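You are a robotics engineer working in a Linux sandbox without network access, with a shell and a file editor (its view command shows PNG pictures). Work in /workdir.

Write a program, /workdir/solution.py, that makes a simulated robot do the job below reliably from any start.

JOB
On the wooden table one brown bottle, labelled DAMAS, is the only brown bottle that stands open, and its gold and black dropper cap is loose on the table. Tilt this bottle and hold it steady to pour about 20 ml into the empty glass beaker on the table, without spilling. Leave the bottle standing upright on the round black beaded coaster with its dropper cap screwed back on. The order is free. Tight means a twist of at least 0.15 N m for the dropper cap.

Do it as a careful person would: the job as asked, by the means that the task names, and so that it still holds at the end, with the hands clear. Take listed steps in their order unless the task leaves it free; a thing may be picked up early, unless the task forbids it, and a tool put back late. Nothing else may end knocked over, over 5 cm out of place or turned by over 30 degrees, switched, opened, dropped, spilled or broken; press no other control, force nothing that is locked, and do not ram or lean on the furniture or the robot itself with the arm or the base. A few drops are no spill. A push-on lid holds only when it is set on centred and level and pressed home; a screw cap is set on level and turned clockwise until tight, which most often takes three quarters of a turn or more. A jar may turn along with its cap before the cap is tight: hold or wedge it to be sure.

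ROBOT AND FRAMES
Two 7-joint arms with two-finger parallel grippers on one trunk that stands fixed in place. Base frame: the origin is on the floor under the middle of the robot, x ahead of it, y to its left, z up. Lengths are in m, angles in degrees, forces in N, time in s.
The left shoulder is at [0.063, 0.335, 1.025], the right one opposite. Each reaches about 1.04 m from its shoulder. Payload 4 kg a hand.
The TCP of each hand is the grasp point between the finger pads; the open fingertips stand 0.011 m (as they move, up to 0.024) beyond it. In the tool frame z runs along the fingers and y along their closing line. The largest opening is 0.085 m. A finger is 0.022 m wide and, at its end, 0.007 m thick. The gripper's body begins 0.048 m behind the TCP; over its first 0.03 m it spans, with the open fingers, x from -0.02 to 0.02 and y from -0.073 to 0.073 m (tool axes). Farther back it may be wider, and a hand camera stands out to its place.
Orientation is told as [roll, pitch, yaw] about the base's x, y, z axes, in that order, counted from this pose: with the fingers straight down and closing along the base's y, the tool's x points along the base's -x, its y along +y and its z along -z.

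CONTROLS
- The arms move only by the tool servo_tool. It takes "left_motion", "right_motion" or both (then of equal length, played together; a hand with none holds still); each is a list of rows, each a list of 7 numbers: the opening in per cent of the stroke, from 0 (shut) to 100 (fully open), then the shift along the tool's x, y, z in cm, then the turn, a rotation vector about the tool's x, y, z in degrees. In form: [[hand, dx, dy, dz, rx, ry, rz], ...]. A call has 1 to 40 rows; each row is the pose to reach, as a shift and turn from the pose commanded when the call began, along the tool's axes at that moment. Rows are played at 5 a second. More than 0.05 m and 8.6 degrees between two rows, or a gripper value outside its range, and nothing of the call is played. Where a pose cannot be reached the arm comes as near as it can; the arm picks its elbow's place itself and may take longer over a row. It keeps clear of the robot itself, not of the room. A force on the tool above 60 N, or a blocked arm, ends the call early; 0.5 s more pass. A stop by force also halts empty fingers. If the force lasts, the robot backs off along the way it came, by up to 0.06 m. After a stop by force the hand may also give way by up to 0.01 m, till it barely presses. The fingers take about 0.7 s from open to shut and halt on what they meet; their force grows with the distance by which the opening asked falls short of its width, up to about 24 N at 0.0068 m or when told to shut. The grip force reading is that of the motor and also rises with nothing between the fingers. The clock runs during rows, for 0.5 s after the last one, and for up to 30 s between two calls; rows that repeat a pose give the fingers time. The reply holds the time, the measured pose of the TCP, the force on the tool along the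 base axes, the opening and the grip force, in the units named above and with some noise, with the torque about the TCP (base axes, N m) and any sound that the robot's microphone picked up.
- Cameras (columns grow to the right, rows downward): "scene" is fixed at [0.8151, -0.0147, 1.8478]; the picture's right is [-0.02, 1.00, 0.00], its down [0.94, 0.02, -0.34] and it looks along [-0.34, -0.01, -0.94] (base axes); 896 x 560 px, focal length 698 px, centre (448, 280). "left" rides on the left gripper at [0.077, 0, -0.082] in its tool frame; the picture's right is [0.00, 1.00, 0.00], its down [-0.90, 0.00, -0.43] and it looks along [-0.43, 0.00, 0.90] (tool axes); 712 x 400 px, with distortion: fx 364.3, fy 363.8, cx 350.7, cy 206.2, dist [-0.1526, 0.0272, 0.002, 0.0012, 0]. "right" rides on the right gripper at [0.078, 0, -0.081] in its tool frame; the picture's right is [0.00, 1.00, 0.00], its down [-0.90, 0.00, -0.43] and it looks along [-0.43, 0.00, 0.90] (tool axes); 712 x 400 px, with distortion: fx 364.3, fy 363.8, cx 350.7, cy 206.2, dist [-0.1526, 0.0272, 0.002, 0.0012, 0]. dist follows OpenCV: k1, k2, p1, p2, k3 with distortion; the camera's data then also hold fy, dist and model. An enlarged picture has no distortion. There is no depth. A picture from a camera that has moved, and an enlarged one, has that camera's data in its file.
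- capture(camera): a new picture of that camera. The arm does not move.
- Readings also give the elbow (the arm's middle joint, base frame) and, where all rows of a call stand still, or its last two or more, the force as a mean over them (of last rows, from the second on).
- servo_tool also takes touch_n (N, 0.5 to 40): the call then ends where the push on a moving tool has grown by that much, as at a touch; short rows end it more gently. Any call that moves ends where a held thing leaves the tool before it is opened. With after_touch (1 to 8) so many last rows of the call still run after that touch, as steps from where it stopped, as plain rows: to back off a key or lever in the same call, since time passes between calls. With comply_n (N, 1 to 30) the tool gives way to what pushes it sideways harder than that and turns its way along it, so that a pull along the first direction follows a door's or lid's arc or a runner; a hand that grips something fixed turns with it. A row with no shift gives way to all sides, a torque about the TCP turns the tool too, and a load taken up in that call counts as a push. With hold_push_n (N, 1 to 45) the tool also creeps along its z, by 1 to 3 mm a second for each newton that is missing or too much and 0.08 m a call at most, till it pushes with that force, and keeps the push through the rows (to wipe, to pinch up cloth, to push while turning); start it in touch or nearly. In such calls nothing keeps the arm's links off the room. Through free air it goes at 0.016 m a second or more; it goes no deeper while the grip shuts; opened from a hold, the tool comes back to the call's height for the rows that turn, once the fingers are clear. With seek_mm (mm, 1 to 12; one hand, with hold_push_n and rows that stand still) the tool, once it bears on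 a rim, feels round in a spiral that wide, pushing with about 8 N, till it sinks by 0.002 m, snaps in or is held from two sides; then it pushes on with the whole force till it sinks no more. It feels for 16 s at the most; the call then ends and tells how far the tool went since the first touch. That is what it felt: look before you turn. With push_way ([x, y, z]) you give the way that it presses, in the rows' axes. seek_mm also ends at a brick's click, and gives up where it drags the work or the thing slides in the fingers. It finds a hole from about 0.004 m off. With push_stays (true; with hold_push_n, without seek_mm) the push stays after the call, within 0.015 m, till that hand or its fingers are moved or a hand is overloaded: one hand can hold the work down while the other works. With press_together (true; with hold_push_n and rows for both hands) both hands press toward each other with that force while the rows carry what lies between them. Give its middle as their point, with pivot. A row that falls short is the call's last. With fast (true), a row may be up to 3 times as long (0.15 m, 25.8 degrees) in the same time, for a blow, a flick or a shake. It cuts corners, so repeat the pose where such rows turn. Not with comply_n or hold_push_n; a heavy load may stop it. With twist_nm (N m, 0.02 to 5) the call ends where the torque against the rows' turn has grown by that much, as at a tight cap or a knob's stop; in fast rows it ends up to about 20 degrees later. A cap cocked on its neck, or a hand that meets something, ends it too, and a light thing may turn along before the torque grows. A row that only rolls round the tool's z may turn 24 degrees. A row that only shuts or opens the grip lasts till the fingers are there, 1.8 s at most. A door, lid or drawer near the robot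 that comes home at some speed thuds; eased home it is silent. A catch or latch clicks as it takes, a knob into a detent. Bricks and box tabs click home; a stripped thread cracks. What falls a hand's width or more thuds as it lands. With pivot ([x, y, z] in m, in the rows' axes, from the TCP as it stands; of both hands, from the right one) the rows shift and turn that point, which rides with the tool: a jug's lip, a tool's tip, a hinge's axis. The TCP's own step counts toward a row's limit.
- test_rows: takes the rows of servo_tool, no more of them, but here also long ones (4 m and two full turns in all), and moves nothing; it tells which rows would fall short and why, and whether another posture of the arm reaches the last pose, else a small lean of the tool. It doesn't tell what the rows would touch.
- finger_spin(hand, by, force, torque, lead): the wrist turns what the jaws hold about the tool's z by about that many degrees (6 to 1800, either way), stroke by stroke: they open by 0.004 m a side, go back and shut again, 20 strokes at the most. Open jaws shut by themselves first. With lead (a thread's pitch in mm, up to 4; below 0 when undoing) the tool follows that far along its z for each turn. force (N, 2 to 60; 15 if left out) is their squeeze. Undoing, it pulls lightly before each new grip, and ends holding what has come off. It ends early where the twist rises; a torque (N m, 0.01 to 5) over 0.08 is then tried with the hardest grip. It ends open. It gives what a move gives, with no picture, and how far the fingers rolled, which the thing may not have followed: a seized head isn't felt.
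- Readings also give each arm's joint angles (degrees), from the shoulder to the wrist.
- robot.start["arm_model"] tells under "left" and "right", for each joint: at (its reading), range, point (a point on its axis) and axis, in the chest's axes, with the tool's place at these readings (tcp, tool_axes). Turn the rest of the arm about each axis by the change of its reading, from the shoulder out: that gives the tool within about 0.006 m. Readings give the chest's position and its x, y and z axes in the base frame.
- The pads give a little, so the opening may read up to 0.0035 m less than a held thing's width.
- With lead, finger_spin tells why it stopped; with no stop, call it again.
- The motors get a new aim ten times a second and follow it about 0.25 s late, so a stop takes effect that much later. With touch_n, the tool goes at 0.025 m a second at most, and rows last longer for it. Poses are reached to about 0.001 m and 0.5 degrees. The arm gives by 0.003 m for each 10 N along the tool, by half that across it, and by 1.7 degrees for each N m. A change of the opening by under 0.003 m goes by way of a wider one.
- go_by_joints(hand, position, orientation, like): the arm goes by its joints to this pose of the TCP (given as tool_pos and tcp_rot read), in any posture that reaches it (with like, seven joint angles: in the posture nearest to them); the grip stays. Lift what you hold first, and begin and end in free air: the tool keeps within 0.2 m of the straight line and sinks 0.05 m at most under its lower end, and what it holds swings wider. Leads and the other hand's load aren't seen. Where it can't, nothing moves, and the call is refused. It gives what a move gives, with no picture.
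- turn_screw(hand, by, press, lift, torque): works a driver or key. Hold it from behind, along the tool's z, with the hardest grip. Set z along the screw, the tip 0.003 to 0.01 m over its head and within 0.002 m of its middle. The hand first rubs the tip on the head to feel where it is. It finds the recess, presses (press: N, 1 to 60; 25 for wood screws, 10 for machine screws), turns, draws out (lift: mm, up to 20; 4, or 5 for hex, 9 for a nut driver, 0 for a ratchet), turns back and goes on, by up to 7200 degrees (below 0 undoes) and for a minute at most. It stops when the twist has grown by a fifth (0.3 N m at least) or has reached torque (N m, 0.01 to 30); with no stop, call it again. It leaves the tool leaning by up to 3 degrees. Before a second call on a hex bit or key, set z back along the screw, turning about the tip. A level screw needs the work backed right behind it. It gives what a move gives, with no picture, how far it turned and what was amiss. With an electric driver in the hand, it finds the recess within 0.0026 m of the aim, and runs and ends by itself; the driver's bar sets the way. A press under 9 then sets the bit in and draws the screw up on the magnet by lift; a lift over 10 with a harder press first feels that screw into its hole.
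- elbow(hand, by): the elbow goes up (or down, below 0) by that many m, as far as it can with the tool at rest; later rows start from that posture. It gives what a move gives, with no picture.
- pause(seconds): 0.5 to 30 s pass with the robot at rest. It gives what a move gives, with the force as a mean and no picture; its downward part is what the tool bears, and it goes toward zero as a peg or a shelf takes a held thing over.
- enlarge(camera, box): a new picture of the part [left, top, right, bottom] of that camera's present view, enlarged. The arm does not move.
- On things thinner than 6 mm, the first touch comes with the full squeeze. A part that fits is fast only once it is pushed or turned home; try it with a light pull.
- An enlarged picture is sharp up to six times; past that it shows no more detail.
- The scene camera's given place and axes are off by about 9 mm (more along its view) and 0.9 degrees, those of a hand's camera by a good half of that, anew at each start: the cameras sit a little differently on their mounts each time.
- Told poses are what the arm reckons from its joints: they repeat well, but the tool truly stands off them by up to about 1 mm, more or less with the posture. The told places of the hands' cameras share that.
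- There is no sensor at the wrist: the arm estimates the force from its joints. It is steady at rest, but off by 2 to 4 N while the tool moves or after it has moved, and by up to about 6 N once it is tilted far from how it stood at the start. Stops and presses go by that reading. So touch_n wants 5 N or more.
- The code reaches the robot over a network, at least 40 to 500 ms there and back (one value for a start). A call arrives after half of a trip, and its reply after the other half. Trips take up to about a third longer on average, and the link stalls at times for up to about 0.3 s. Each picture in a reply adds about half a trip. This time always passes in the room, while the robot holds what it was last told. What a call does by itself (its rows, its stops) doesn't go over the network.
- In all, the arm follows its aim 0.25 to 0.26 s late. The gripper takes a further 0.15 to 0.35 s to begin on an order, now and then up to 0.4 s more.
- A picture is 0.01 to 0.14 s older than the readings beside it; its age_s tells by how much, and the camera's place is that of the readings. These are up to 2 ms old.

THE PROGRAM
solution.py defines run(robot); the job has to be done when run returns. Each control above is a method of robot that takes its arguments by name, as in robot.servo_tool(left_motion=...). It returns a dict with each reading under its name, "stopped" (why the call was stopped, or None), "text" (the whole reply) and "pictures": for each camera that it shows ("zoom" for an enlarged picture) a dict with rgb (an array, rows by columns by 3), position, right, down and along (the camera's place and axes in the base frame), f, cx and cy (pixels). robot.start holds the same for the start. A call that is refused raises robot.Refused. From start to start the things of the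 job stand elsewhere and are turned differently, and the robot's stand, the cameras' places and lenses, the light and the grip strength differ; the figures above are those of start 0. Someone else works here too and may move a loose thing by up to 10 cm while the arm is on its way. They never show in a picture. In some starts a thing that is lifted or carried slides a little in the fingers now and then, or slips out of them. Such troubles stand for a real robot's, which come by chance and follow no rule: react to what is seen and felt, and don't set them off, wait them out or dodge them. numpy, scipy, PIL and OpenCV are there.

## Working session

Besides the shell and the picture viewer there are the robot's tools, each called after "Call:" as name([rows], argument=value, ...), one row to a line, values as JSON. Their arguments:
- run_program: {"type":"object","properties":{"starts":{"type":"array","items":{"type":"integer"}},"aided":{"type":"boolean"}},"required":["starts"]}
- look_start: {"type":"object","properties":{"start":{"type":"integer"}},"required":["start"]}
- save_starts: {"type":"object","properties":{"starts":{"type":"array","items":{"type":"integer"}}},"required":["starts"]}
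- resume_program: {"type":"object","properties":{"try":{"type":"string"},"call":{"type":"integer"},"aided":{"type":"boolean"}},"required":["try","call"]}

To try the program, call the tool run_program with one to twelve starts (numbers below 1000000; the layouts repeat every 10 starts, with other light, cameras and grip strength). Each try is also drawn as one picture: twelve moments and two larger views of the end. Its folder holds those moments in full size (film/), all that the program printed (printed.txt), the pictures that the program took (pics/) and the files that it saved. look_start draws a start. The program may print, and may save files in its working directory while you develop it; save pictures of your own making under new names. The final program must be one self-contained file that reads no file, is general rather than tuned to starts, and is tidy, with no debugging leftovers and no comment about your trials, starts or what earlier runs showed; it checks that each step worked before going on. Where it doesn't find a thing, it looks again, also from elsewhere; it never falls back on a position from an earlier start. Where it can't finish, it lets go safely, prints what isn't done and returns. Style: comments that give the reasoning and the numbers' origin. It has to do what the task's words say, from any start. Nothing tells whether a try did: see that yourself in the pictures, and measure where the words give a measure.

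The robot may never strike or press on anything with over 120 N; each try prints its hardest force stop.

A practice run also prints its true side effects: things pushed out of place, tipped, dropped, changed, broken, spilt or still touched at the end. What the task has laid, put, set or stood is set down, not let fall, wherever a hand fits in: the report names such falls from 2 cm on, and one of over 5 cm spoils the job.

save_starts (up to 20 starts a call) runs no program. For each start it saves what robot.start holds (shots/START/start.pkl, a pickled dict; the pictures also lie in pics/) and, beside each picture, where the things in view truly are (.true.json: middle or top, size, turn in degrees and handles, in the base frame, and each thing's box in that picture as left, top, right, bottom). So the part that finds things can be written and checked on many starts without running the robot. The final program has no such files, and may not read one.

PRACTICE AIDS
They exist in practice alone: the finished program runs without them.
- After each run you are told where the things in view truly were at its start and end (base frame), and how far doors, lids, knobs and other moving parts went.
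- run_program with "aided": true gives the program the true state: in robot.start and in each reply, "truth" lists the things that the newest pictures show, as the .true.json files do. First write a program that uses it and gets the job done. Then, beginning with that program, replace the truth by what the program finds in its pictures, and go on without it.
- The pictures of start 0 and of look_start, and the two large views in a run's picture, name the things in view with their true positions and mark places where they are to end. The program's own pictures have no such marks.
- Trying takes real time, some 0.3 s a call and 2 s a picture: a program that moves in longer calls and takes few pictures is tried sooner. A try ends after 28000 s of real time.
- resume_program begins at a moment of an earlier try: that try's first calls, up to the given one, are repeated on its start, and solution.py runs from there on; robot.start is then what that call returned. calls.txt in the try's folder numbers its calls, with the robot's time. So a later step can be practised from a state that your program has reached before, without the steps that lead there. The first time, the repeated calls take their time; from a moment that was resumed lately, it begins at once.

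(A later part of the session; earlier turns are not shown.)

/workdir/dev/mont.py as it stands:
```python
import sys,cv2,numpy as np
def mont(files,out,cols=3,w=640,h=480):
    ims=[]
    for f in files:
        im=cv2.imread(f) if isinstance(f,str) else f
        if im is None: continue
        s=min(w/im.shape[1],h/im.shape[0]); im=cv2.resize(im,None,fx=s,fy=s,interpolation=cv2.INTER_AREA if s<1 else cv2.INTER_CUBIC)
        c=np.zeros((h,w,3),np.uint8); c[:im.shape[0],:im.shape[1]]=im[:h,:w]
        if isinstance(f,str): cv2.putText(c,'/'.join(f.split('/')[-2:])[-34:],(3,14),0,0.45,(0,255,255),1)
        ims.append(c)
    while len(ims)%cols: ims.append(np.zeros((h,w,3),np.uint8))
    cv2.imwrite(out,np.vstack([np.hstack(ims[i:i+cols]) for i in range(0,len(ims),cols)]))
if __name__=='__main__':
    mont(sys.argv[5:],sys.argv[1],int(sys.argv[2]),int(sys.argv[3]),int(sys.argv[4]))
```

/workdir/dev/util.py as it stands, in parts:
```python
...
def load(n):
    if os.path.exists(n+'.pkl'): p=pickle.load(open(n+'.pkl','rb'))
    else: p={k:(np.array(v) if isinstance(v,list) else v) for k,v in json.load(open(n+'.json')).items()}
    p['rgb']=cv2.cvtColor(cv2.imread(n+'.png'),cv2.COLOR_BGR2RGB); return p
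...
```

```bash
cd /workdir; ls; ls dev runs shots; cat dev/kin.py; cat dev/base.py; cat dev/util.py
```

```text
dev
pics
runs
shots
solution.py
start0
dev:
base.py
e1.py
e2.py
e3.py
e4.py
e5.py
e6.py
kin.py
model.py
mont.py
util.py

runs:
002_start0
003_start0
004_start0
005_start0
006_start0
007_start0
008_start0
009_start0
010_start0

shots:
0
1
10
11
12
13
14
15
16
17
18
19
2
3
4
5
6
7
8
9
import numpy as np
from scipy.spatial.transform import Rotation as Rot
DOWN=np.diag([-1.,1.,-1.])
def rot_from_rpy(rpy): return Rot.from_euler('xyz',rpy,degrees=True).as_matrix()@DOWN
def rpy_from_rot(R):
    import warnings
    with warnings.catch_warnings():
        warnings.simplefilter('ignore')
        return Rot.from_matrix(R@DOWN).as_euler('xyz',degrees=True)
def turn(axis,deg):
    a=np.asarray(axis,float); a=a/np.linalg.norm(a); t=np.radians(deg)
    K=np.array([[0,-a[2],a[1]],[a[2],0,-a[0]],[-a[1],a[0],0]])
    return np.eye(3)+np.sin(t)*K+(1-np.cos(t))*K@K
class Arm:
    def __init__(s,start,hand):
        m=start['arm_model'][hand]; C=np.array(start['chest axes']).T; c=np.array(start['chest position'])
        s.axis=np.array(m['axis'])@C.T; s.axis/=np.linalg.norm(s.axis,axis=1)[:,None]
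        s.point=np.array(m['point'])@C.T+c; s.q0=np.array(m['at']); s.range=np.array(m['range'])
        s.p0=C@np.array(m['tcp'])+c; s.R0=Rot.from_matrix(C@np.array(m['tool_axes']).T).as_matrix()
    def fk(s,q):
        R=np.eye(3); t=np.zeros(3); ax=[]; pt=[]
        for i in range(7):
            ax.append(R@s.axis[i]); pt.append(R@s.point[i]+t)
            Ri=turn(s.axis[i],q[i]-s.q0[i]); t=t+R@(s.point[i]-Ri@s.point[i]); R=R@Ri
        return R@s.p0+t,R@s.R0,np.array(ax),np.array(pt)
    def ik(s,p,R,q,n=60,margin=4):
        q=np.array(q,float); lo=s.range[:,0]+margin; hi=s.range[:,1]-margin
        for k in range(n):
            pp,RR,ax,pt=s.fk(q)
            e=np.r_[p-pp,0.3*Rot.from_matrix(R@RR.T).as_rotvec()]
            if np.linalg.norm(e)<3e-4: return q,True
            J=np.vstack([np.cross(ax,pp-pt).T,0.3*ax.T])
            free=np.ones(7)
            for _ in range(2):
                Jf=J*free
                d=np.degrees(Jf.T@np.linalg.solve(Jf@Jf.T+2e-4*np.eye(6),e))
                hit=((q<=lo)&(d<0))|((q>=hi)&(d>0))
                if not hit.any(): break
                free[hit]=0
            d*=min(1,15/np.abs(d).max())
            q=np.clip(q+d,lo,hi)
        return q,False
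def level(yaw,pitch=0):
    "tool pointing along heading yaw, pitched down, camera on top"
    z=np.array([np.cos(np.radians(pitch)),0,-np.sin(np.radians(pitch))]); y=np.array([0,-1.,0]); x=np.cross(y,z)
    return turn([0,0,1],yaw)@np.column_stack([x,y,z])
import cv2, pickle
def save(name,pic):
    cv2.imwrite(name+'.png',cv2.cvtColor(pic['rgb'],cv2.COLOR_RGB2BGR))
    pickle.dump({k:v for k,v in pic.items() if k!='rgb'},open(name+'.pkl','wb'))
class Bot:
    def __init__(s,robot):
        s.r=robot; s.last=robot.start; s.grip={h:100*min(1,robot.start[h+'_width']/0.085) for h in('left','right')}
        s.truth={}
        s.note(robot.start)
        s.arm={h:Arm(robot.start if 'arm_model' in robot.start else MODEL,h) for h in('left','right')}
    def note(s,rep):
        s.last={**s.last,**rep}
        t=rep.get('truth')
        if t:
            for x in (t['things'] if isinstance(t,dict) else t): s.truth[x['name']]=x
        return rep
    def pose(s,h): return np.array(s.last[h+'_tool_pos']),rot_from_rpy(s.last[h+'_tcp_rot'])
    def jump(s,h,p,R,seed):
        q,ok=s.arm[h].ik(np.array(p),R,seed)
        print('jump',h,ok,q.round())
        q0=np.array(s.last[h+'_joint angles']); p0,_=s.pose(h); A=s.arm[h]; p=np.array(p)
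        n=int(np.ceil(np.abs(q-q0)[:6].max()/60))
        for k in range(1,n+1):
            ql=q0+(q-q0)*k/n; pk=p0+(p-p0)*k/n; Rk=R if k==n else A.fk(ql)[1]
            qk,ok=A.ik(pk,Rk,ql)
            rep=s.note(s.r.go_by_joints(hand=h,position=[float(x) for x in pk],orientation=[float(x) for x in rpy_from_rot(Rk)],like=[float(x) for x in qk]))
            print('  hop',ok,qk.round(),rep[h+'_joint angles'],rep['time_s'],rep['stopped'])
        return rep
    def rows(s,h,poses,grip=None):
        p0,R0=s.pose(h)
        g=s.grip[h] if grip is None else grip
        return [[float(g),*map(float,100*R0.T@(p-p0)),*map(float,Rot.from_matrix(R0.T@R).as_rotvec(degrees=True))] for p,R in poses]
    def move(s,h,p,R=None,step=0.03,deg=6,grip=None,hold=0,**kw):
        p0,R0=s.pose(h); p=np.array(p,float); R=R0 if R is None else R
        rv=Rot.from_matrix(R@R0.T).as_rotvec()
        n=int(max(1,np.ceil(np.linalg.norm(p-p0)/step),np.ceil(np.degrees(np.linalg.norm(rv))/deg)))
        poses=[(p0+(p-p0)*k/n,Rot.from_rotvec(rv*k/n).as_matrix()@R0) for k in range(1,n+1)]+[(p,R)]*hold
        if grip is not None: s.grip[h]=grip
        for i in range(0,len(poses),40):
            rep=s.note(s.r.servo_tool(**{h+'_motion':s.rows(h,poses[i:i+40])},**kw))
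            if rep['stopped']: print('stopped',rep['stopped']); break
        return rep
    def setgrip(s,h,g):
        s.grip[h]=g
        return s.note(s.r.servo_tool(**{h+'_motion':[[g,0,0,0,0,0,0]]*2}))
    def cap(s,c,name=None):
        p=s.note(s.r.capture(camera=c))['pictures'][c]
        if name: save(name,p)
        return p
    def zoom(s,c,box,name=None):
        p=s.note(s.r.enlarge(camera=c,box=[int(x) for x in box]))['pictures']['zoom']
        if name: save(name,p)
        return p
def project(pic,P):
    d=np.atleast_2d(P)-pic['position']
    x=d@pic['right']/(d@pic['along']); y=d@pic['down']/(d@pic['along'])
    if pic.get('dist') is not None:
        k1,k2,p1,p2,k3=pic['dist']; r2=x*x+y*y; g=1+k1*r2+k2*r2**2+k3*r2**3
        x,y=x*g+2*p1*x*y+p2*(r2+2*x*x),y*g+p1*(r2+2*y*y)+2*p2*x*y
    return np.stack([pic['cx']+pic['f']*x,pic['cy']+pic.get('fy',pic['f'])*y],-1).reshape(np.shape(P)[:-1]+(2,))
def zoom_at(b,c,pic,P,half,name):
    u=project(pic,np.array(P)); r=half*pic['f']/((np.array(P)-pic['position'])@pic['along'])
    H,W=pic['rgb'].shape[:2]
    box=[max(0,u[0]-r),max(0,u[1]-r),min(W,u[0]+r),min(H,u[1]+r)]
    try: return b.zoom(c,box,name)
    except Exception as e: print('zoom',name,box,e)
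import numpy as np,cv2,pickle,json,os,sys
sys.path.insert(0,'/workdir/dev')
exec(open('/workdir/dev/kin.py').read()); exec(open('/workdir/dev/base.py').read())
from mont import mont
np.set_printoptions(precision=4,suppress=True,linewidth=170)
def load(n):
    if os.path.exists(n+'.pkl'): p=pickle.load(open(n+'.pkl','rb'))
    else: p={k:(np.array(v) if isinstance(v,list) else v) for k,v in json.load(open(n+'.json')).items()}
    p['rgb']=cv2.cvtColor(cv2.imread(n+'.png'),cv2.COLOR_BGR2RGB); return p
def ortho(pic,O,a,b,ra,rb,res):
    A,B=np.meshgrid(np.arange(ra[0],ra[1],res),np.arange(rb[1],rb[0],-res))
    u=project(pic,(O+A[...,None]*a+B[...,None]*b).reshape(-1,3)).reshape(A.shape+(2,)).astype(np.float32)
    return cv2.remap(pic['rgb'],u[...,0]-0.5,u[...,1]-0.5,cv2.INTER_CUBIC)[...,::-1].copy()
def grid(im,ra,rb,res,step=0.01):
    for a in np.arange(np.ceil(ra[0]/step)*step,ra[1],step):
        x=int(round((a-ra[0])/res)); im[::4,min(x,im.shape[1]-1)]=(0,255,0); cv2.putText(im,'%d'%round(a*1000),(x,10),0,0.33,(0,0,255),1)
    for b in np.arange(np.ceil(rb[0]/step)*step,rb[1],step):
        y=int(round((rb[1]-b)/res)); im[min(y,im.shape[0]-1),::4]=(0,255,0); cv2.putText(im,'%d'%round(b*1000),(0,y),0,0.33,(0,0,255),1)
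    return im
```

```bash
cd /workdir; cat dev/e2.py; echo ------; cat dev/e3.py; echo -----; cat dev/e4.py; echo -----; cat dev/e5.py; echo; cat dev/mont.py
```

```text
def run(robot):
    b=Bot(robot)
    T=b.truth
    Z=0.94
    def fresh():
        b.cap('scene')
        return np.array(T['dropper bottle']['centre']),np.array(T['glass beaker']['centre'])
    B,K=fresh()
    seed=[30,50,0,120,0,-60,0]
    psi=-25; R=level(psi,10); hg=0.07
    G=np.array([B[0],B[1],Z+hg])
    b.jump('left',G-R[:,2]*0.12+[0,0,0.1],R,seed)
    R2=level(60,20)@turn([0,0,1],180)
    cam=np.array([0.078,0,-0.081])
    W=np.r_[K[:2],Z+0.045]-level(60,0)[:,2]*0.2-R2@cam
    b.jump('right',W+[0,0,0.12],R2,[-20,30,0,120,70,-70,140])
    for nm,RR,g in (('g0',level(-30,0),100),('g1',level(-30,0)@turn([0,0,1],90),100),('g2',level(-30,0)@turn([0,0,1],90),55),('g3',level(-30,0)@turn([0,0,1],90),30)):
        b.move('left',[0.75,-0.02,1.16],RR,grip=g,hold=4)
        p=b.cap('right'); pp,RR=b.pose('left')
        zoom_at(b,'right',p,pp-RR[:,2]*0.1,0.15,nm); pickle.dump((pp,RR),open(nm+'_pose.pkl','wb'))
    B,K=fresh();G=np.array([B[0],B[1],Z+hg])
    b.move('left',G-R[:,2]*0.08+[0,0,0.1],R,grip=100)
    b.move('left',G-R[:,2]*0.06)
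    b.move('left',G,step=0.015)
    rep=b.setgrip('left',0)
    b.move('left',G+[0,0,0.09],step=0.015)
    f=np.array([np.cos(np.radians(psi)),np.sin(np.radians(psi)),0]); u=np.cross(f,[0,0,1])
    def pose(th):
        Q=turn(f,th)
        lip=np.r_[K[:2],Z+0.073]-0.008*u+[0,0,0.025+0.127*max(0,np.cos(np.radians(th))-0.15)]
        return lip-Q@(np.array([0,0,0.127-hg])+0.0095*u),Q@R
    b.move('left',*pose(0),step=0.015)
    B,K=fresh(); print(K)
    W=np.r_[K[:2],Z+0.045]-level(60,0)[:,2]*0.2-R2@cam
    b.move('right',W)
    for th in (20,40,60,76): b.move('left',*pose(th),deg=4)
    p=b.cap('right','r50'); b.cap('left','l50'); b.cap('scene','s50'); print(T['glass beaker'])
    def look(n):
        u=project(p,np.r_[K[:2],Z+0.018]); r=0.045*p['f']/0.2
        b.zoom('right',[u[0]-r,u[1]-r*400/712,u[0]+r,u[1]+r*400/712],n)
        print(n,b.last['time_s'])
    for th in (80,82,84,86,88,90):
        b.move('left',*pose(th),deg=1)
        for k in range(4 if th>82 else 1):
            rep=b.note(robot.pause(seconds=1))
            look('p%02d_%d'%(th,k))
        b.cap('right','w%d'%th)
        b.cap('left','l%d'%th)
    for k in range(4):
        rep=b.note(robot.pause(seconds=2))
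        look('p90_%d'%(4+k))
    for th in (76,): b.move('left',*pose(th),deg=4)
    b.note(robot.pause(seconds=2)); look('q')
    for th in (60,40,20,0): b.move('left',*pose(th),deg=4)
    b.move('left',G+[0,0,0.09]); b.move('left',G,step=0.01); b.setgrip('left',100); b.move('left',G-R[:,2]*0.06+[0,0,0.03])
    look('q2')
    b.move('right',W+[0,0,0.05]); p=b.cap('right','hi');zoom_at(b,'right',p,K-[0,0,0.02],0.03,'end1')
    p=b.cap('left','hil');zoom_at(b,'left',p,K-[0,0,0.02],0.03,'end2')
    p=b.cap('scene');zoom_at(b,'scene',p,K-[0,0,0.02],0.05,'end3')
    print(b.last['truth'][:2])
------
def run(robot):
    b=Bot(robot)
    T=b.truth
    Z=0.94
    def fresh(n):
        b.cap('scene')
        print(n,T[n]); return np.array(T[n]['centre'])
    def show(*n): print(round(b.last['time_s'],1),[(t['name'],t['centre'],t['yaw'],t['tilt']) for t in b.last['truth'] if t['name'] in('dropper bottle','dropper cap')],*n)
    B=fresh('dropper bottle')
    seed=[30,50,0,120,0,-60,0]
    R=level(-10,15); hg=0.078
    G=np.array([B[0],B[1],Z+hg])
    b.jump('left',G-R[:,2]*0.12+[0,0,0.1],R,seed)
    S=np.array([0.64,0.3,Z]); R2=level(55,8); H=S+[0,0,0.065]
    b.jump('right',[0.5,-0.15,1.15],R2,seed)
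    b.move('left',G-R[:,2]*0.06)
    B=fresh('dropper bottle');G=np.array([B[0],B[1],Z+hg])
    b.move('left',G-R[:,2]*0.06)
    b.move('left',G,step=0.015); b.setgrip('left',0)
    b.move('left',G+[0,0,0.05],step=0.015)
    b.move('left',S+[0,0,hg+0.05]); b.move('left',S+[0,0,hg+0.005],step=0.015)
    rep=b.move('left',S+[0,0,hg-0.006],step=0.002,touch_n=6); print(rep['text'])
    b.setgrip('left',100); b.move('left',S+[0,0,hg]-R[:,2]*0.07);b.move('left',S+[-0.08,0,0.22])
    C=fresh('dropper cap'); col=C+[-0.0375,0,0]
    b.jump('left',[col[0]-0.03,col[1],Z+0.14],DOWN,[20,40,0,60,0,80,150])
    b.cap('left','cap_above')
    C=fresh('dropper cap'); col=C+[-0.0375,0,0]
    b.move('left',[col[0],col[1],Z+0.07],grip=60); p=b.cap('left','cap_near'); zoom_at(b,'left',p,C,0.08,'cap_nearz')
    b.move('left',[col[0],col[1],Z+0.027],step=0.01)
    rep=b.setgrip('left',0); print(rep['left_width']); b.cap('left','cap_held0'); show()
    b.move('left',[col[0]-0.05,col[1],Z+0.2]); b.cap('left','cap_held1'); show()
    R3=level(-35,0)
    def tcp(hc): return S+[0,0,hc]-R3[:,2]*0.0125
    b.jump('left',tcp(0.26),R3,[0,40,0,120,0,-60,0]); b.cap('left','cap_held2'); show()
    b.move('right',H-R2[:,2]*0.2+[0,0,0.2]); p=b.cap('right','pres'); zoom_at(b,'right',p,S+[0,0,0.22],0.1,'presz'); show()
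    b.move('right',H-R2[:,2]*0.08,R2); B=fresh('dropper bottle')
    b.move('right',H,step=0.015); b.setgrip('right',0); b.cap('right','h0'); show()
    for i,hc in enumerate((0.235,0.22,0.19,0.15,0.143)):
        rep=b.move('left',tcp(hc),step=0.005,touch_n=6); b.cap('right','h%d'%(i+1)); show(rep['left_tool_pos'],rep['left_wrist_force'])
    b.cap('left','ins')
    rep=b.move('left',tcp(0.11),step=0.002,touch_n=6); b.cap('right','h6'); show(rep['text'])
    b.setgrip('left',70); b.cap('right','h7'); show()
    p,_=b.pose('left'); b.move('left',p-R3[:,2]*0.07); b.cap('left','after'); show()
    b.move('left',p-R3[:,2]*0.1+[0,0,0.12])
-----
def run(robot):
    b=Bot(robot); b.grip['left']=0
    T=b.truth
    Z=0.94
    def fresh(n):
        b.cap('scene')
        print(n,T[n]); return np.array(T[n]['centre'])
    def show(*n): print(round(b.last['time_s'],1),[(t['name'],t['centre'],t['yaw'],t['tilt']) for t in b.last['truth'] if t['name'] in('dropper bottle','dropper cap')],*n)
    S=np.array([0.641,0.299,Z]); R2=level(55,8); H=S+[0,0,0.065]
    R3=level(-35,0)
    def tcp(hc): return S+[0,0,hc]-R3[:,2]*0.0125
    J=lambda: print(b.last['left_joint angles'],b.last['time_s'])
    J()
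    b.move('left',[0.58,0.15,1.17],turn([0,0,1],70)@DOWN,deg=8); J()
    b.move('left',[0.58,0.15,1.17],level(-20,90),deg=8); J()
    for pit,x,z in ((70,0.6,1.18),(50,0.62,1.19),(30,0.63,1.2),(10,0.63,1.2),(0,0.63,1.2)):
        b.move('left',[x,0.15,z],level(-20,pit),deg=6); J()
    b.move('left',tcp(0.26),R3); J(); b.cap('left','cap_held2'); show()
    b.move('right',H-R2[:,2]*0.22+[0,0,0.16]); p=b.cap('right','pres'); zoom_at(b,'right',p,S+[0,0,0.2],0.1,'presz'); show()
    b.move('right',H-R2[:,2]*0.08+[0,0,0.03],R2);b.move('right',H-R2[:,2]*0.08,R2); B=fresh('dropper bottle')
    b.move('right',H,step=0.015); b.setgrip('right',0); b.cap('right','h0'); show()
    for i,hc in enumerate((0.235,0.22,0.19,0.15,0.143)):
        rep=b.move('left',tcp(hc),step=0.005,touch_n=6); b.cap('right','h%d'%(i+1)); show(rep['left_tool_pos'],rep['left_wrist_force'])
    b.cap('left','ins')
    rep=b.move('left',tcp(0.11),step=0.002,touch_n=6); b.cap('right','h6'); show(rep['text'])
    b.setgrip('left',70); b.cap('right','h7'); show()
    p,_=b.pose('left'); b.move('left',p-R3[:,2]*0.07); b.cap('left','after'); show()
    b.move('left',p-R3[:,2]*0.1+[0,0,0.12])
-----
def run(robot):
    b=Bot(robot); b.grip['right']=0; b.grip['left']=70
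    Z=0.94
    def show(*n): print(round(b.last['time_s'],1),[(t['name'],t['centre'],t['yaw'],t['tilt']) for t in b.last['truth'] if t['name'] in('dropper bottle','dropper cap')],*n)
    S=np.array([0.641,0.299,Z])
    p=b.cap('right','c0'); b.zoom('right',[200,0,520,180],'c0z')
    R=turn([0,0,1],-35)@DOWN
    P=S+[-0.11,0.08,0.22]
    q,ok=b.arm['left'].ik(P,R,[-10,30,0,60,0,90,150]); print(q,ok)
    try:
        rep=b.note(robot.go_by_joints(hand='left',position=list(map(float,P)),orientation=list(map(float,rpy_from_rot(R))),like=list(map(float,q))))
        print(rep['text'])
    except robot.Refused as e:
        print('refused',e); b.jump('left',P,R,q)
    b.move('left',S+[0,0,0.18]); print(b.last['left_joint angles'],b.last['left_tool_pos']); b.cap('left','top0')
    b.move('left',S+[0,0,0.138],step=0.008,grip=55); b.cap('left','top1'); b.cap('right','c1')
    rep=b.setgrip('left',0); b.cap('right','c2'); show(rep['left_width'],rep['left_wrist_force'],rep['left_ft_torque'])
    rep=b.note(robot.finger_spin(hand='left',by=900,force=24,torque=0.25,lead=2.5)); print(rep['text'])
    b.cap('right','c3'); b.cap('left','top2'); show()
    print(b.last['truth'])

import sys,cv2,numpy as np
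def mont(files,out,cols=3,w=640,h=480):
    ims=[]
    for f in files:
        im=cv2.imread(f) if isinstance(f,str) else f
        if im is None: continue
        s=min(w/im.shape[1],h/im.shape[0]); im=cv2.resize(im,None,fx=s,fy=s,interpolation=cv2.INTER_AREA if s<1 else cv2.INTER_CUBIC)
        c=np.zeros((h,w,3),np.uint8); c[:im.shape[0],:im.shape[1]]=im[:h,:w]
        if isinstance(f,str): cv2.putText(c,'/'.join(f.split('/')[-2:])[-34:],(3,14),0,0.45,(0,255,255),1)
        ims.append(c)
    while len(ims)%cols: ims.append(np.zeros((h,w,3),np.uint8))
    cv2.imwrite(out,np.vstack([np.hstack(ims[i:i+cols]) for i in range(0,len(ims),cols)]))
if __name__=='__main__':
    mont(sys.argv[5:],sys.argv[1],int(sys.argv[2]),int(sys.argv[3]),int(sys.argv[4]))
```

```bash
cd /workdir; ls shots/0 shots/0/* runs/008_start0 runs/008_start0/*/ | head -120; python3 - <<'E'
import json,glob
for f in sorted(glob.glob('shots/0/**/*scene*.true.json',recursive=True)):
    print(f); d=json.load(open(f)); 
    for t in (d['things'] if isinstance(d,dict) and 'things' in d else d): print(t)
E
```

```text
shots/0/start.pkl

runs/008_start0:
after.pkl
after.png
calls.txt
cap_held2.pkl
cap_held2.png
film
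film.png
h0.pkl
h0.png
h1.pkl
h1.png
h2.pkl
h2.png
h3.pkl
h3.png
h4.pkl
h4.png
h5.pkl
h5.png
h6.pkl
h6.png
h7.pkl
h7.png
ins.pkl
ins.png
pics
pres.pkl
pres.png
presz.pkl
presz.png
printed.txt
solution.py

runs/008_start0/film/:
00_0s.png
01_15s.png
02_26s.png
03_36s.png
04_47s.png
05_52s.png
06_64s.png
07_69s.png
08_83s.png
09_93s.png
10_99s.png
11_108s.png

runs/008_start0/pics/:
044_left.json
044_left.png
055_left.json
055_left.png
058_right.json
058_right.png
059_zoom.json
059_zoom.png
062_scene.json
062_scene.png
065_right.json
065_right.png
068_right.json
068_right.png
070_right.json
070_right.png
072_right.json
072_right.png
075_right.json
075_right.png
077_right.json
077_right.png
078_left.json
078_left.png
080_right.json
080_right.png
083_right.json
083_right.png
085_left.json
085_left.png

shots/0:
pics
start.pkl

shots/0/pics:
000_left.json
000_left.png
000_left.true.json
000_right.json
000_right.png
000_right.true.json
000_scene.json
000_scene.png
000_scene.true.json
shots/0/pics/000_scene.true.json
{'name': 'dropper bottle', 'centre': [0.77, 0.05, 1.003], 'size': [0.048, 0.048, 0.127], 'yaw': -90.0, 'tilt': 0, 'foot_top_z': [0.94, 1.067], 'box': [479, 465, 524, 510]}
{'name': 'glass beaker', 'centre': [0.679, -0.158, 0.977], 'size': [0.054, 0.054, 0.073], 'yaw': -172.0, 'tilt': 0, 'foot_top_z': [0.94, 1.013], 'box': [309, 383, 358, 436]}
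{'name': 'beaded black coaster', 'centre': [0.601, -0.026, 0.951], 'size': [0.125, 0.125, 0.021], 'yaw': 81.0, 'tilt': 0, 'foot_top_z': [0.94, 0.961], 'box': [394, 315, 486, 406]}
{'name': 'dropper cap', 'centre': [0.677, 0.11, 0.955], 'size': [0.029, 0.029, 0.131], 'yaw': -90.0, 'tilt': 90, 'foot_top_z': [0.94, 0.969], 'box': [531, 367, 553, 466]}
```

```bash
cd /workdir; python3 dev/mont.py /tmp/m.png 3 640 400 $(for i in 0 1 2 3 4 5 6 7 8 9 10 11; do ls shots/$i/pics/*scene.png; done)
```

```text
(no output)
```

View /tmp/m.png

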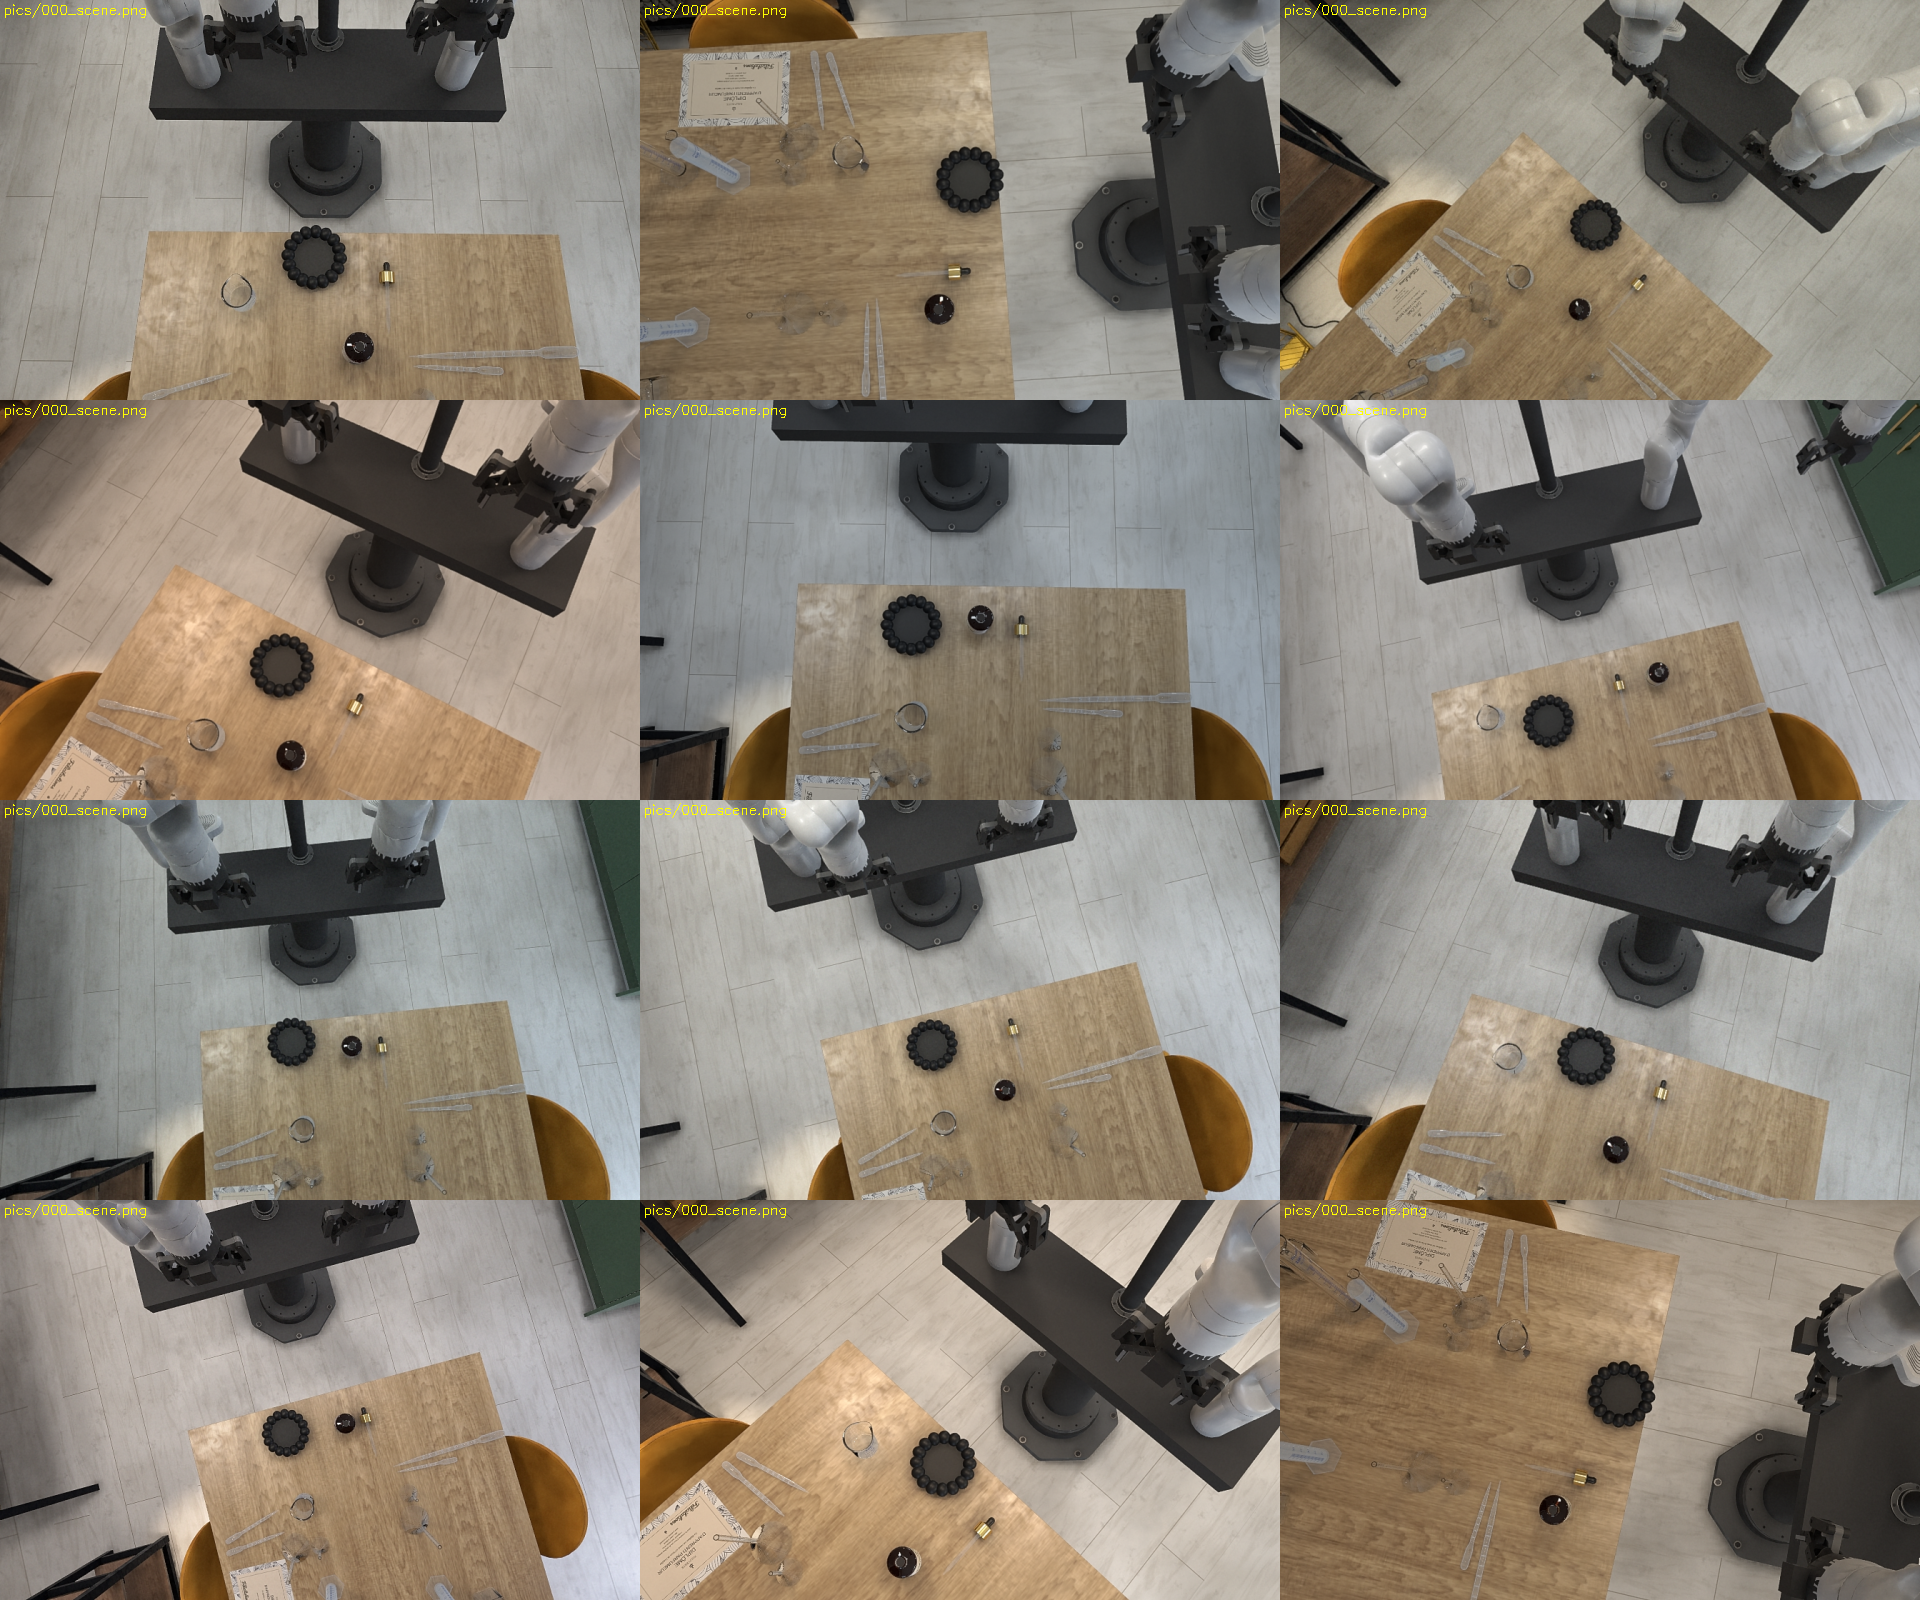

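```bash
cd /workdir; python3 - <<'E'
import json,pickle,numpy as np
for i in range(20):
    d=json.load(open(f'shots/{i}/pics/000_scene.true.json')); d=d['things'] if isinstance(d,dict) else d
    s=pickle.load(open(f'shots/{i}/start.pkl','rb'))
    print(i,[(t['name'][-6:],t['centre'][:2],t['yaw']) for t in d], s['left_tool_pos'],s['right_tool_pos'],np.round(s['chest position'],3))
E
ls runs/002_start0 runs/003_start0 runs/005_start0 runs/006_start0 runs/009_start0 | tr '\n' ' '
python3 dev/mont.py /tmp/m.png 3 640 360 runs/002_start0/{l1,l2,r2}.png runs/003_start0/held.png runs/006_start0/cap_{above,near,nearz,held0,held1}.png runs/008_start0/{cap_held2,pres,presz,h0,h1,h3,h6,ins,after}.png
```

```text
0 [('bottle', [0.77, 0.05], -90.0), ('beaker', [0.679, -0.158], -172.0), ('oaster', [0.601, -0.026], 81.0), ('er cap', [0.677, 0.11], -90.0)] [0.3276, 0.1851, 1.224] [0.3602, -0.1088, 1.2242] [-0.     0.     1.025]
1 [('bottle', [0.667, 0.172], -86.0), ('beaker', [0.81, -0.1], -90.0), ('oaster', [0.602, -0.055], 91.0), ('er cap', [0.677, 0.11], -90.0)] [0.3381, 0.1655, 1.2239] [0.3636, -0.0959, 1.2235] [ 0.    -0.     1.025]
2 [('bottle', [0.77, 0.1], -90.0), ('beaker', [0.81, -0.05], -90.0), ('oaster', [0.602, -0.007], 6.0), ('er cap', [0.677, 0.16], -90.0)] [0.3241, 0.1908, 1.2246] [0.357, -0.1191, 1.2244] [-0.     0.     1.025]
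3 [('bottle', [0.77, 0.05], -90.0), ('beaker', [0.81, -0.1], -90.0), ('oaster', [0.633, -0.05], 84.0), ('er cap', [0.677, 0.11], -90.0)] [0.3271, 0.1865, 1.2568] [0.3346, -0.1715, 1.2239] [0.    0.    1.025]
4 [('bottle', [0.676, 0.074], -27.0), ('beaker', [0.86, -0.05], -90.0), ('oaster', [0.683, -0.062], -72.0), ('er cap', [0.727, 0.16], -90.0)] [0.338, 0.165, 1.2237] [0.3635, -0.0956, 1.2239] [-0.    -0.     1.025]
5 [('bottle', [0.638, 0.15], -19.0), ('beaker', [0.647, -0.253], -175.0), ('oaster', [0.682, -0.127], -90.0)] [0.3073, 0.578, 1.2242] [0.3362, -0.1685, 1.2242] [0.    0.    1.025]
6 [('bottle', [0.634, 0.081], -47.0), ('beaker', [0.81, -0.05], -90.0), ('oaster', [0.602, -0.064], 2.0), ('er cap', [0.677, 0.16], -90.0)] [0.3382, 0.1648, 1.2239] [0.3444, -0.1516, 1.224] [-0.    -0.     1.025]
7 [('bottle', [0.82, 0.05], -90.0), ('beaker', [0.86, -0.1], -90.0), ('oaster', [0.678, -0.088], 8.0)] [0.3315, 0.177, 1.2239] [0.3512, -0.1369, 1.2242] [-0.     0.     1.025]
8 [('bottle', [0.82, 0.05], -90.0), ('beaker', [0.716, -0.202], -65.0), ('oaster', [0.66, -0.061], 70.0), ('er cap', [0.727, 0.11], -90.0)] [0.3399, 0.161, 1.2242] [0.3399, -0.1612, 1.2535] [0.    0.    1.025]
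9 [('bottle', [0.688, 0.051], -159.0), ('beaker', [0.86, -0.1], -90.0), ('oaster', [0.673, -0.1], 6.0), ('er cap', [0.727, 0.11], -90.0)] [0.3384, 0.1641, 1.224] [0.3566, -0.1171, 1.2541] [-0.    -0.     1.025]
10 [('bottle', [0.77, 0.05], -90.0), ('beaker', [0.679, -0.158], -172.0), ('oaster', [0.601, -0.026], 81.0), ('er cap', [0.676, 0.11], -90.0)] [0.3502, 0.1376, 1.224] [0.3416, -0.1567, 1.2584] [-0.     0.     1.025]
11 [('bottle', [0.667, 0.172], -86.0), ('beaker', [0.81, -0.1], -90.0), ('oaster', [0.602, -0.055], 91.0), ('er cap', [0.677, 0.11], -90.0)] [0.3328, 0.1759, 1.2239] [0.3636, -0.0968, 1.2238] [-0.     0.     1.025]
12 [('bottle', [0.77, 0.1], -90.0), ('beaker', [0.81, -0.05], -90.0), ('oaster', [0.602, -0.007], 6.0), ('er cap', [0.677, 0.16], -90.0)] [0.3397, 0.1626, 1.2235] [0.3558, -0.1217, 1.2237] [-0.    -0.     1.025]
13 [('bottle', [0.77, 0.05], -90.0), ('beaker', [0.81, -0.1], -90.0), ('oaster', [0.633, -0.05], 84.0), ('er cap', [0.677, 0.11], -90.0)] [0.3283, 0.1832, 1.2239] [0.3557, -0.1225, 1.2236] [-0.    -0.     1.025]
14 [('bottle', [0.676, 0.074], -27.0), ('beaker', [0.86, -0.05], -90.0), ('oaster', [0.683, -0.062], -72.0)] [0.3352, 0.171, 1.254] [0.3505, -0.135, 1.2244] [-0.     0.     1.025]
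15 [('bottle', [0.638, 0.15], -19.0), ('beaker', [0.647, -0.253], -175.0), ('oaster', [0.682, -0.127], -90.0), ('er cap', [0.677, 0.06], -90.0)] [0.3071, 0.5774, 1.2238] [0.3565, -0.1197, 1.2238] [0.    0.    1.025]
16 [('bottle', [0.634, 0.081], -47.0), ('beaker', [0.81, -0.05], -90.0), ('oaster', [0.602, -0.064], 2.0), ('er cap', [0.677, 0.16], -90.0)] [0.3315, 0.1782, 1.2475] [0.36, -0.1095, 1.2239] [ 0.    -0.     1.025]
17 [('bottle', [0.82, 0.05], -90.0), ('beaker', [0.86, -0.1], -90.0), ('oaster', [0.678, -0.088], 8.0), ('er cap', [0.727, 0.11], -90.0)] [0.34, 0.1596, 1.2246] [0.3462, -0.1466, 1.2237] [-0.     0.     1.025]
18 [('bottle', [0.82, 0.05], -90.0), ('beaker', [0.716, -0.202], -65.0), ('oaster', [0.66, -0.061], 70.0), ('er cap', [0.727, 0.11], -90.0)] [0.3546, 0.125, 1.2239] [0.3351, -0.1712, 1.2241] [-0.    -0.     1.025]
19 [('bottle', [0.688, 0.051], -159.0), ('beaker', [0.86, -0.1], -90.0), ('oaster', [0.673, -0.1], 6.0), ('er cap', [0.727, 0.11], -90.0)] [0.3504, 0.1363, 1.2237] [0.3528, -0.1309, 1.2239] [-0.    -0.     1.025]
runs/002_start0: calls.txt film film.png l1.pkl l1.png l1b.pkl l1b.png l1c.pkl l1c.png l2.pkl l2.png l2b.pkl l2b.png l2n.pkl l2n.png pics printed.txt r1.pkl r1.png r1k.pkl r1k.png r2.pkl r2.png r2b.pkl r2b.png r2c.pkl r2c.png r2k.pkl r2k.png r2o.pkl r2o.png s_b.pkl s_b.png s_c.pkl s_c.png s_k.pkl s_k.png s_o.pkl s_o.png sc1.pkl sc1.png sc2.pkl sc2.png solution.py  runs/003_start0: calls.txt end.pkl end.png film film.png held.pkl held.png l50.pkl l50.png l90.pkl l90.png p54.pkl p54.png p56.pkl p56.png p58.pkl p58.png p60.pkl p60.png p62.pkl p62.png p64.pkl p64.png p66.pkl p66.png p68.pkl p68.png p70.pkl p70.png p72.pkl p72.png p74.pkl p74.png p76.pkl p76.png p78.pkl p78.png p80.pkl p80.png p82.pkl p82.png p84.pkl p84.png p86.pkl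 p86.png p88.pkl p88.png p90.pkl p90.png pics printed.txt r50.pkl r50.png s50.pkl s50.png s_end.pkl s_end.png side.pkl side.png solution.py  runs/005_start0: calls.txt end1.pkl end1.png end2.pkl end2.png end3.pkl end3.png film film.png g0.pkl g0.png g0_pose.pkl g1.pkl g1.png g1_pose.pkl g2.pkl g2.png g2_pose.pkl g3.pkl g3.png g3_pose.pkl hi.pkl hi.png hil.pkl hil.png l50.pkl l50.png l80.pkl l80.png l82.pkl l82.png l84.pkl l84.png l86.pkl l86.png l88.pkl l88.png l90.pkl l90.png p80_0.pkl p80_0.png p82_0.pkl p82_0.png p84_0.pkl p84_0.png p84_1.pkl p84_1.png p84_2.pkl p84_2.png p84_3.pkl p84_3.png p86_0.pkl p86_0.png p86_1.pkl p86_1.png p86_2.pkl p86_2.png p86_3.pkl p86_3.png p88_0.pkl p88_0.png p88_1.pkl p88_1.png p88_2.pkl p88_2.png p88_3.pkl p88_3.png p90_0.pkl p90_0.png p90_1.pkl p90_1.png p90_2.pkl p90_2.png p90_3.pkl p90_3.png p90_4.pkl p90_4.png p90_5.pkl p90_5.png p90_6.pkl p90_6.png p90_7.pkl p90_7.png pics printed.txt q.pkl q.png q2.pkl q2.png r50.pkl r50.png s50.pkl s50.png solution.py w80.pkl w80.png w82.pkl w82.png w84.pkl w84.png w86.pkl w86.png w88.pkl w88.png w90.pkl w90.png  runs/006_start0: calls.txt cap_above.pkl cap_above.png cap_held0.pkl cap_held0.png cap_held1.pkl cap_held1.png cap_near.pkl cap_near.png cap_nearz.pkl cap_nearz.png film film.png pics printed.txt solution.py  runs/009_start0: c0.pkl c0.png c0z.pkl c0z.png c1.pkl c1.png c2.pkl c2.png c3.pkl c3.png calls.txt film film.png pics printed.txt solution.py top0.pkl top0.png top1.pkl top1.png top2.pkl top2.png 
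```

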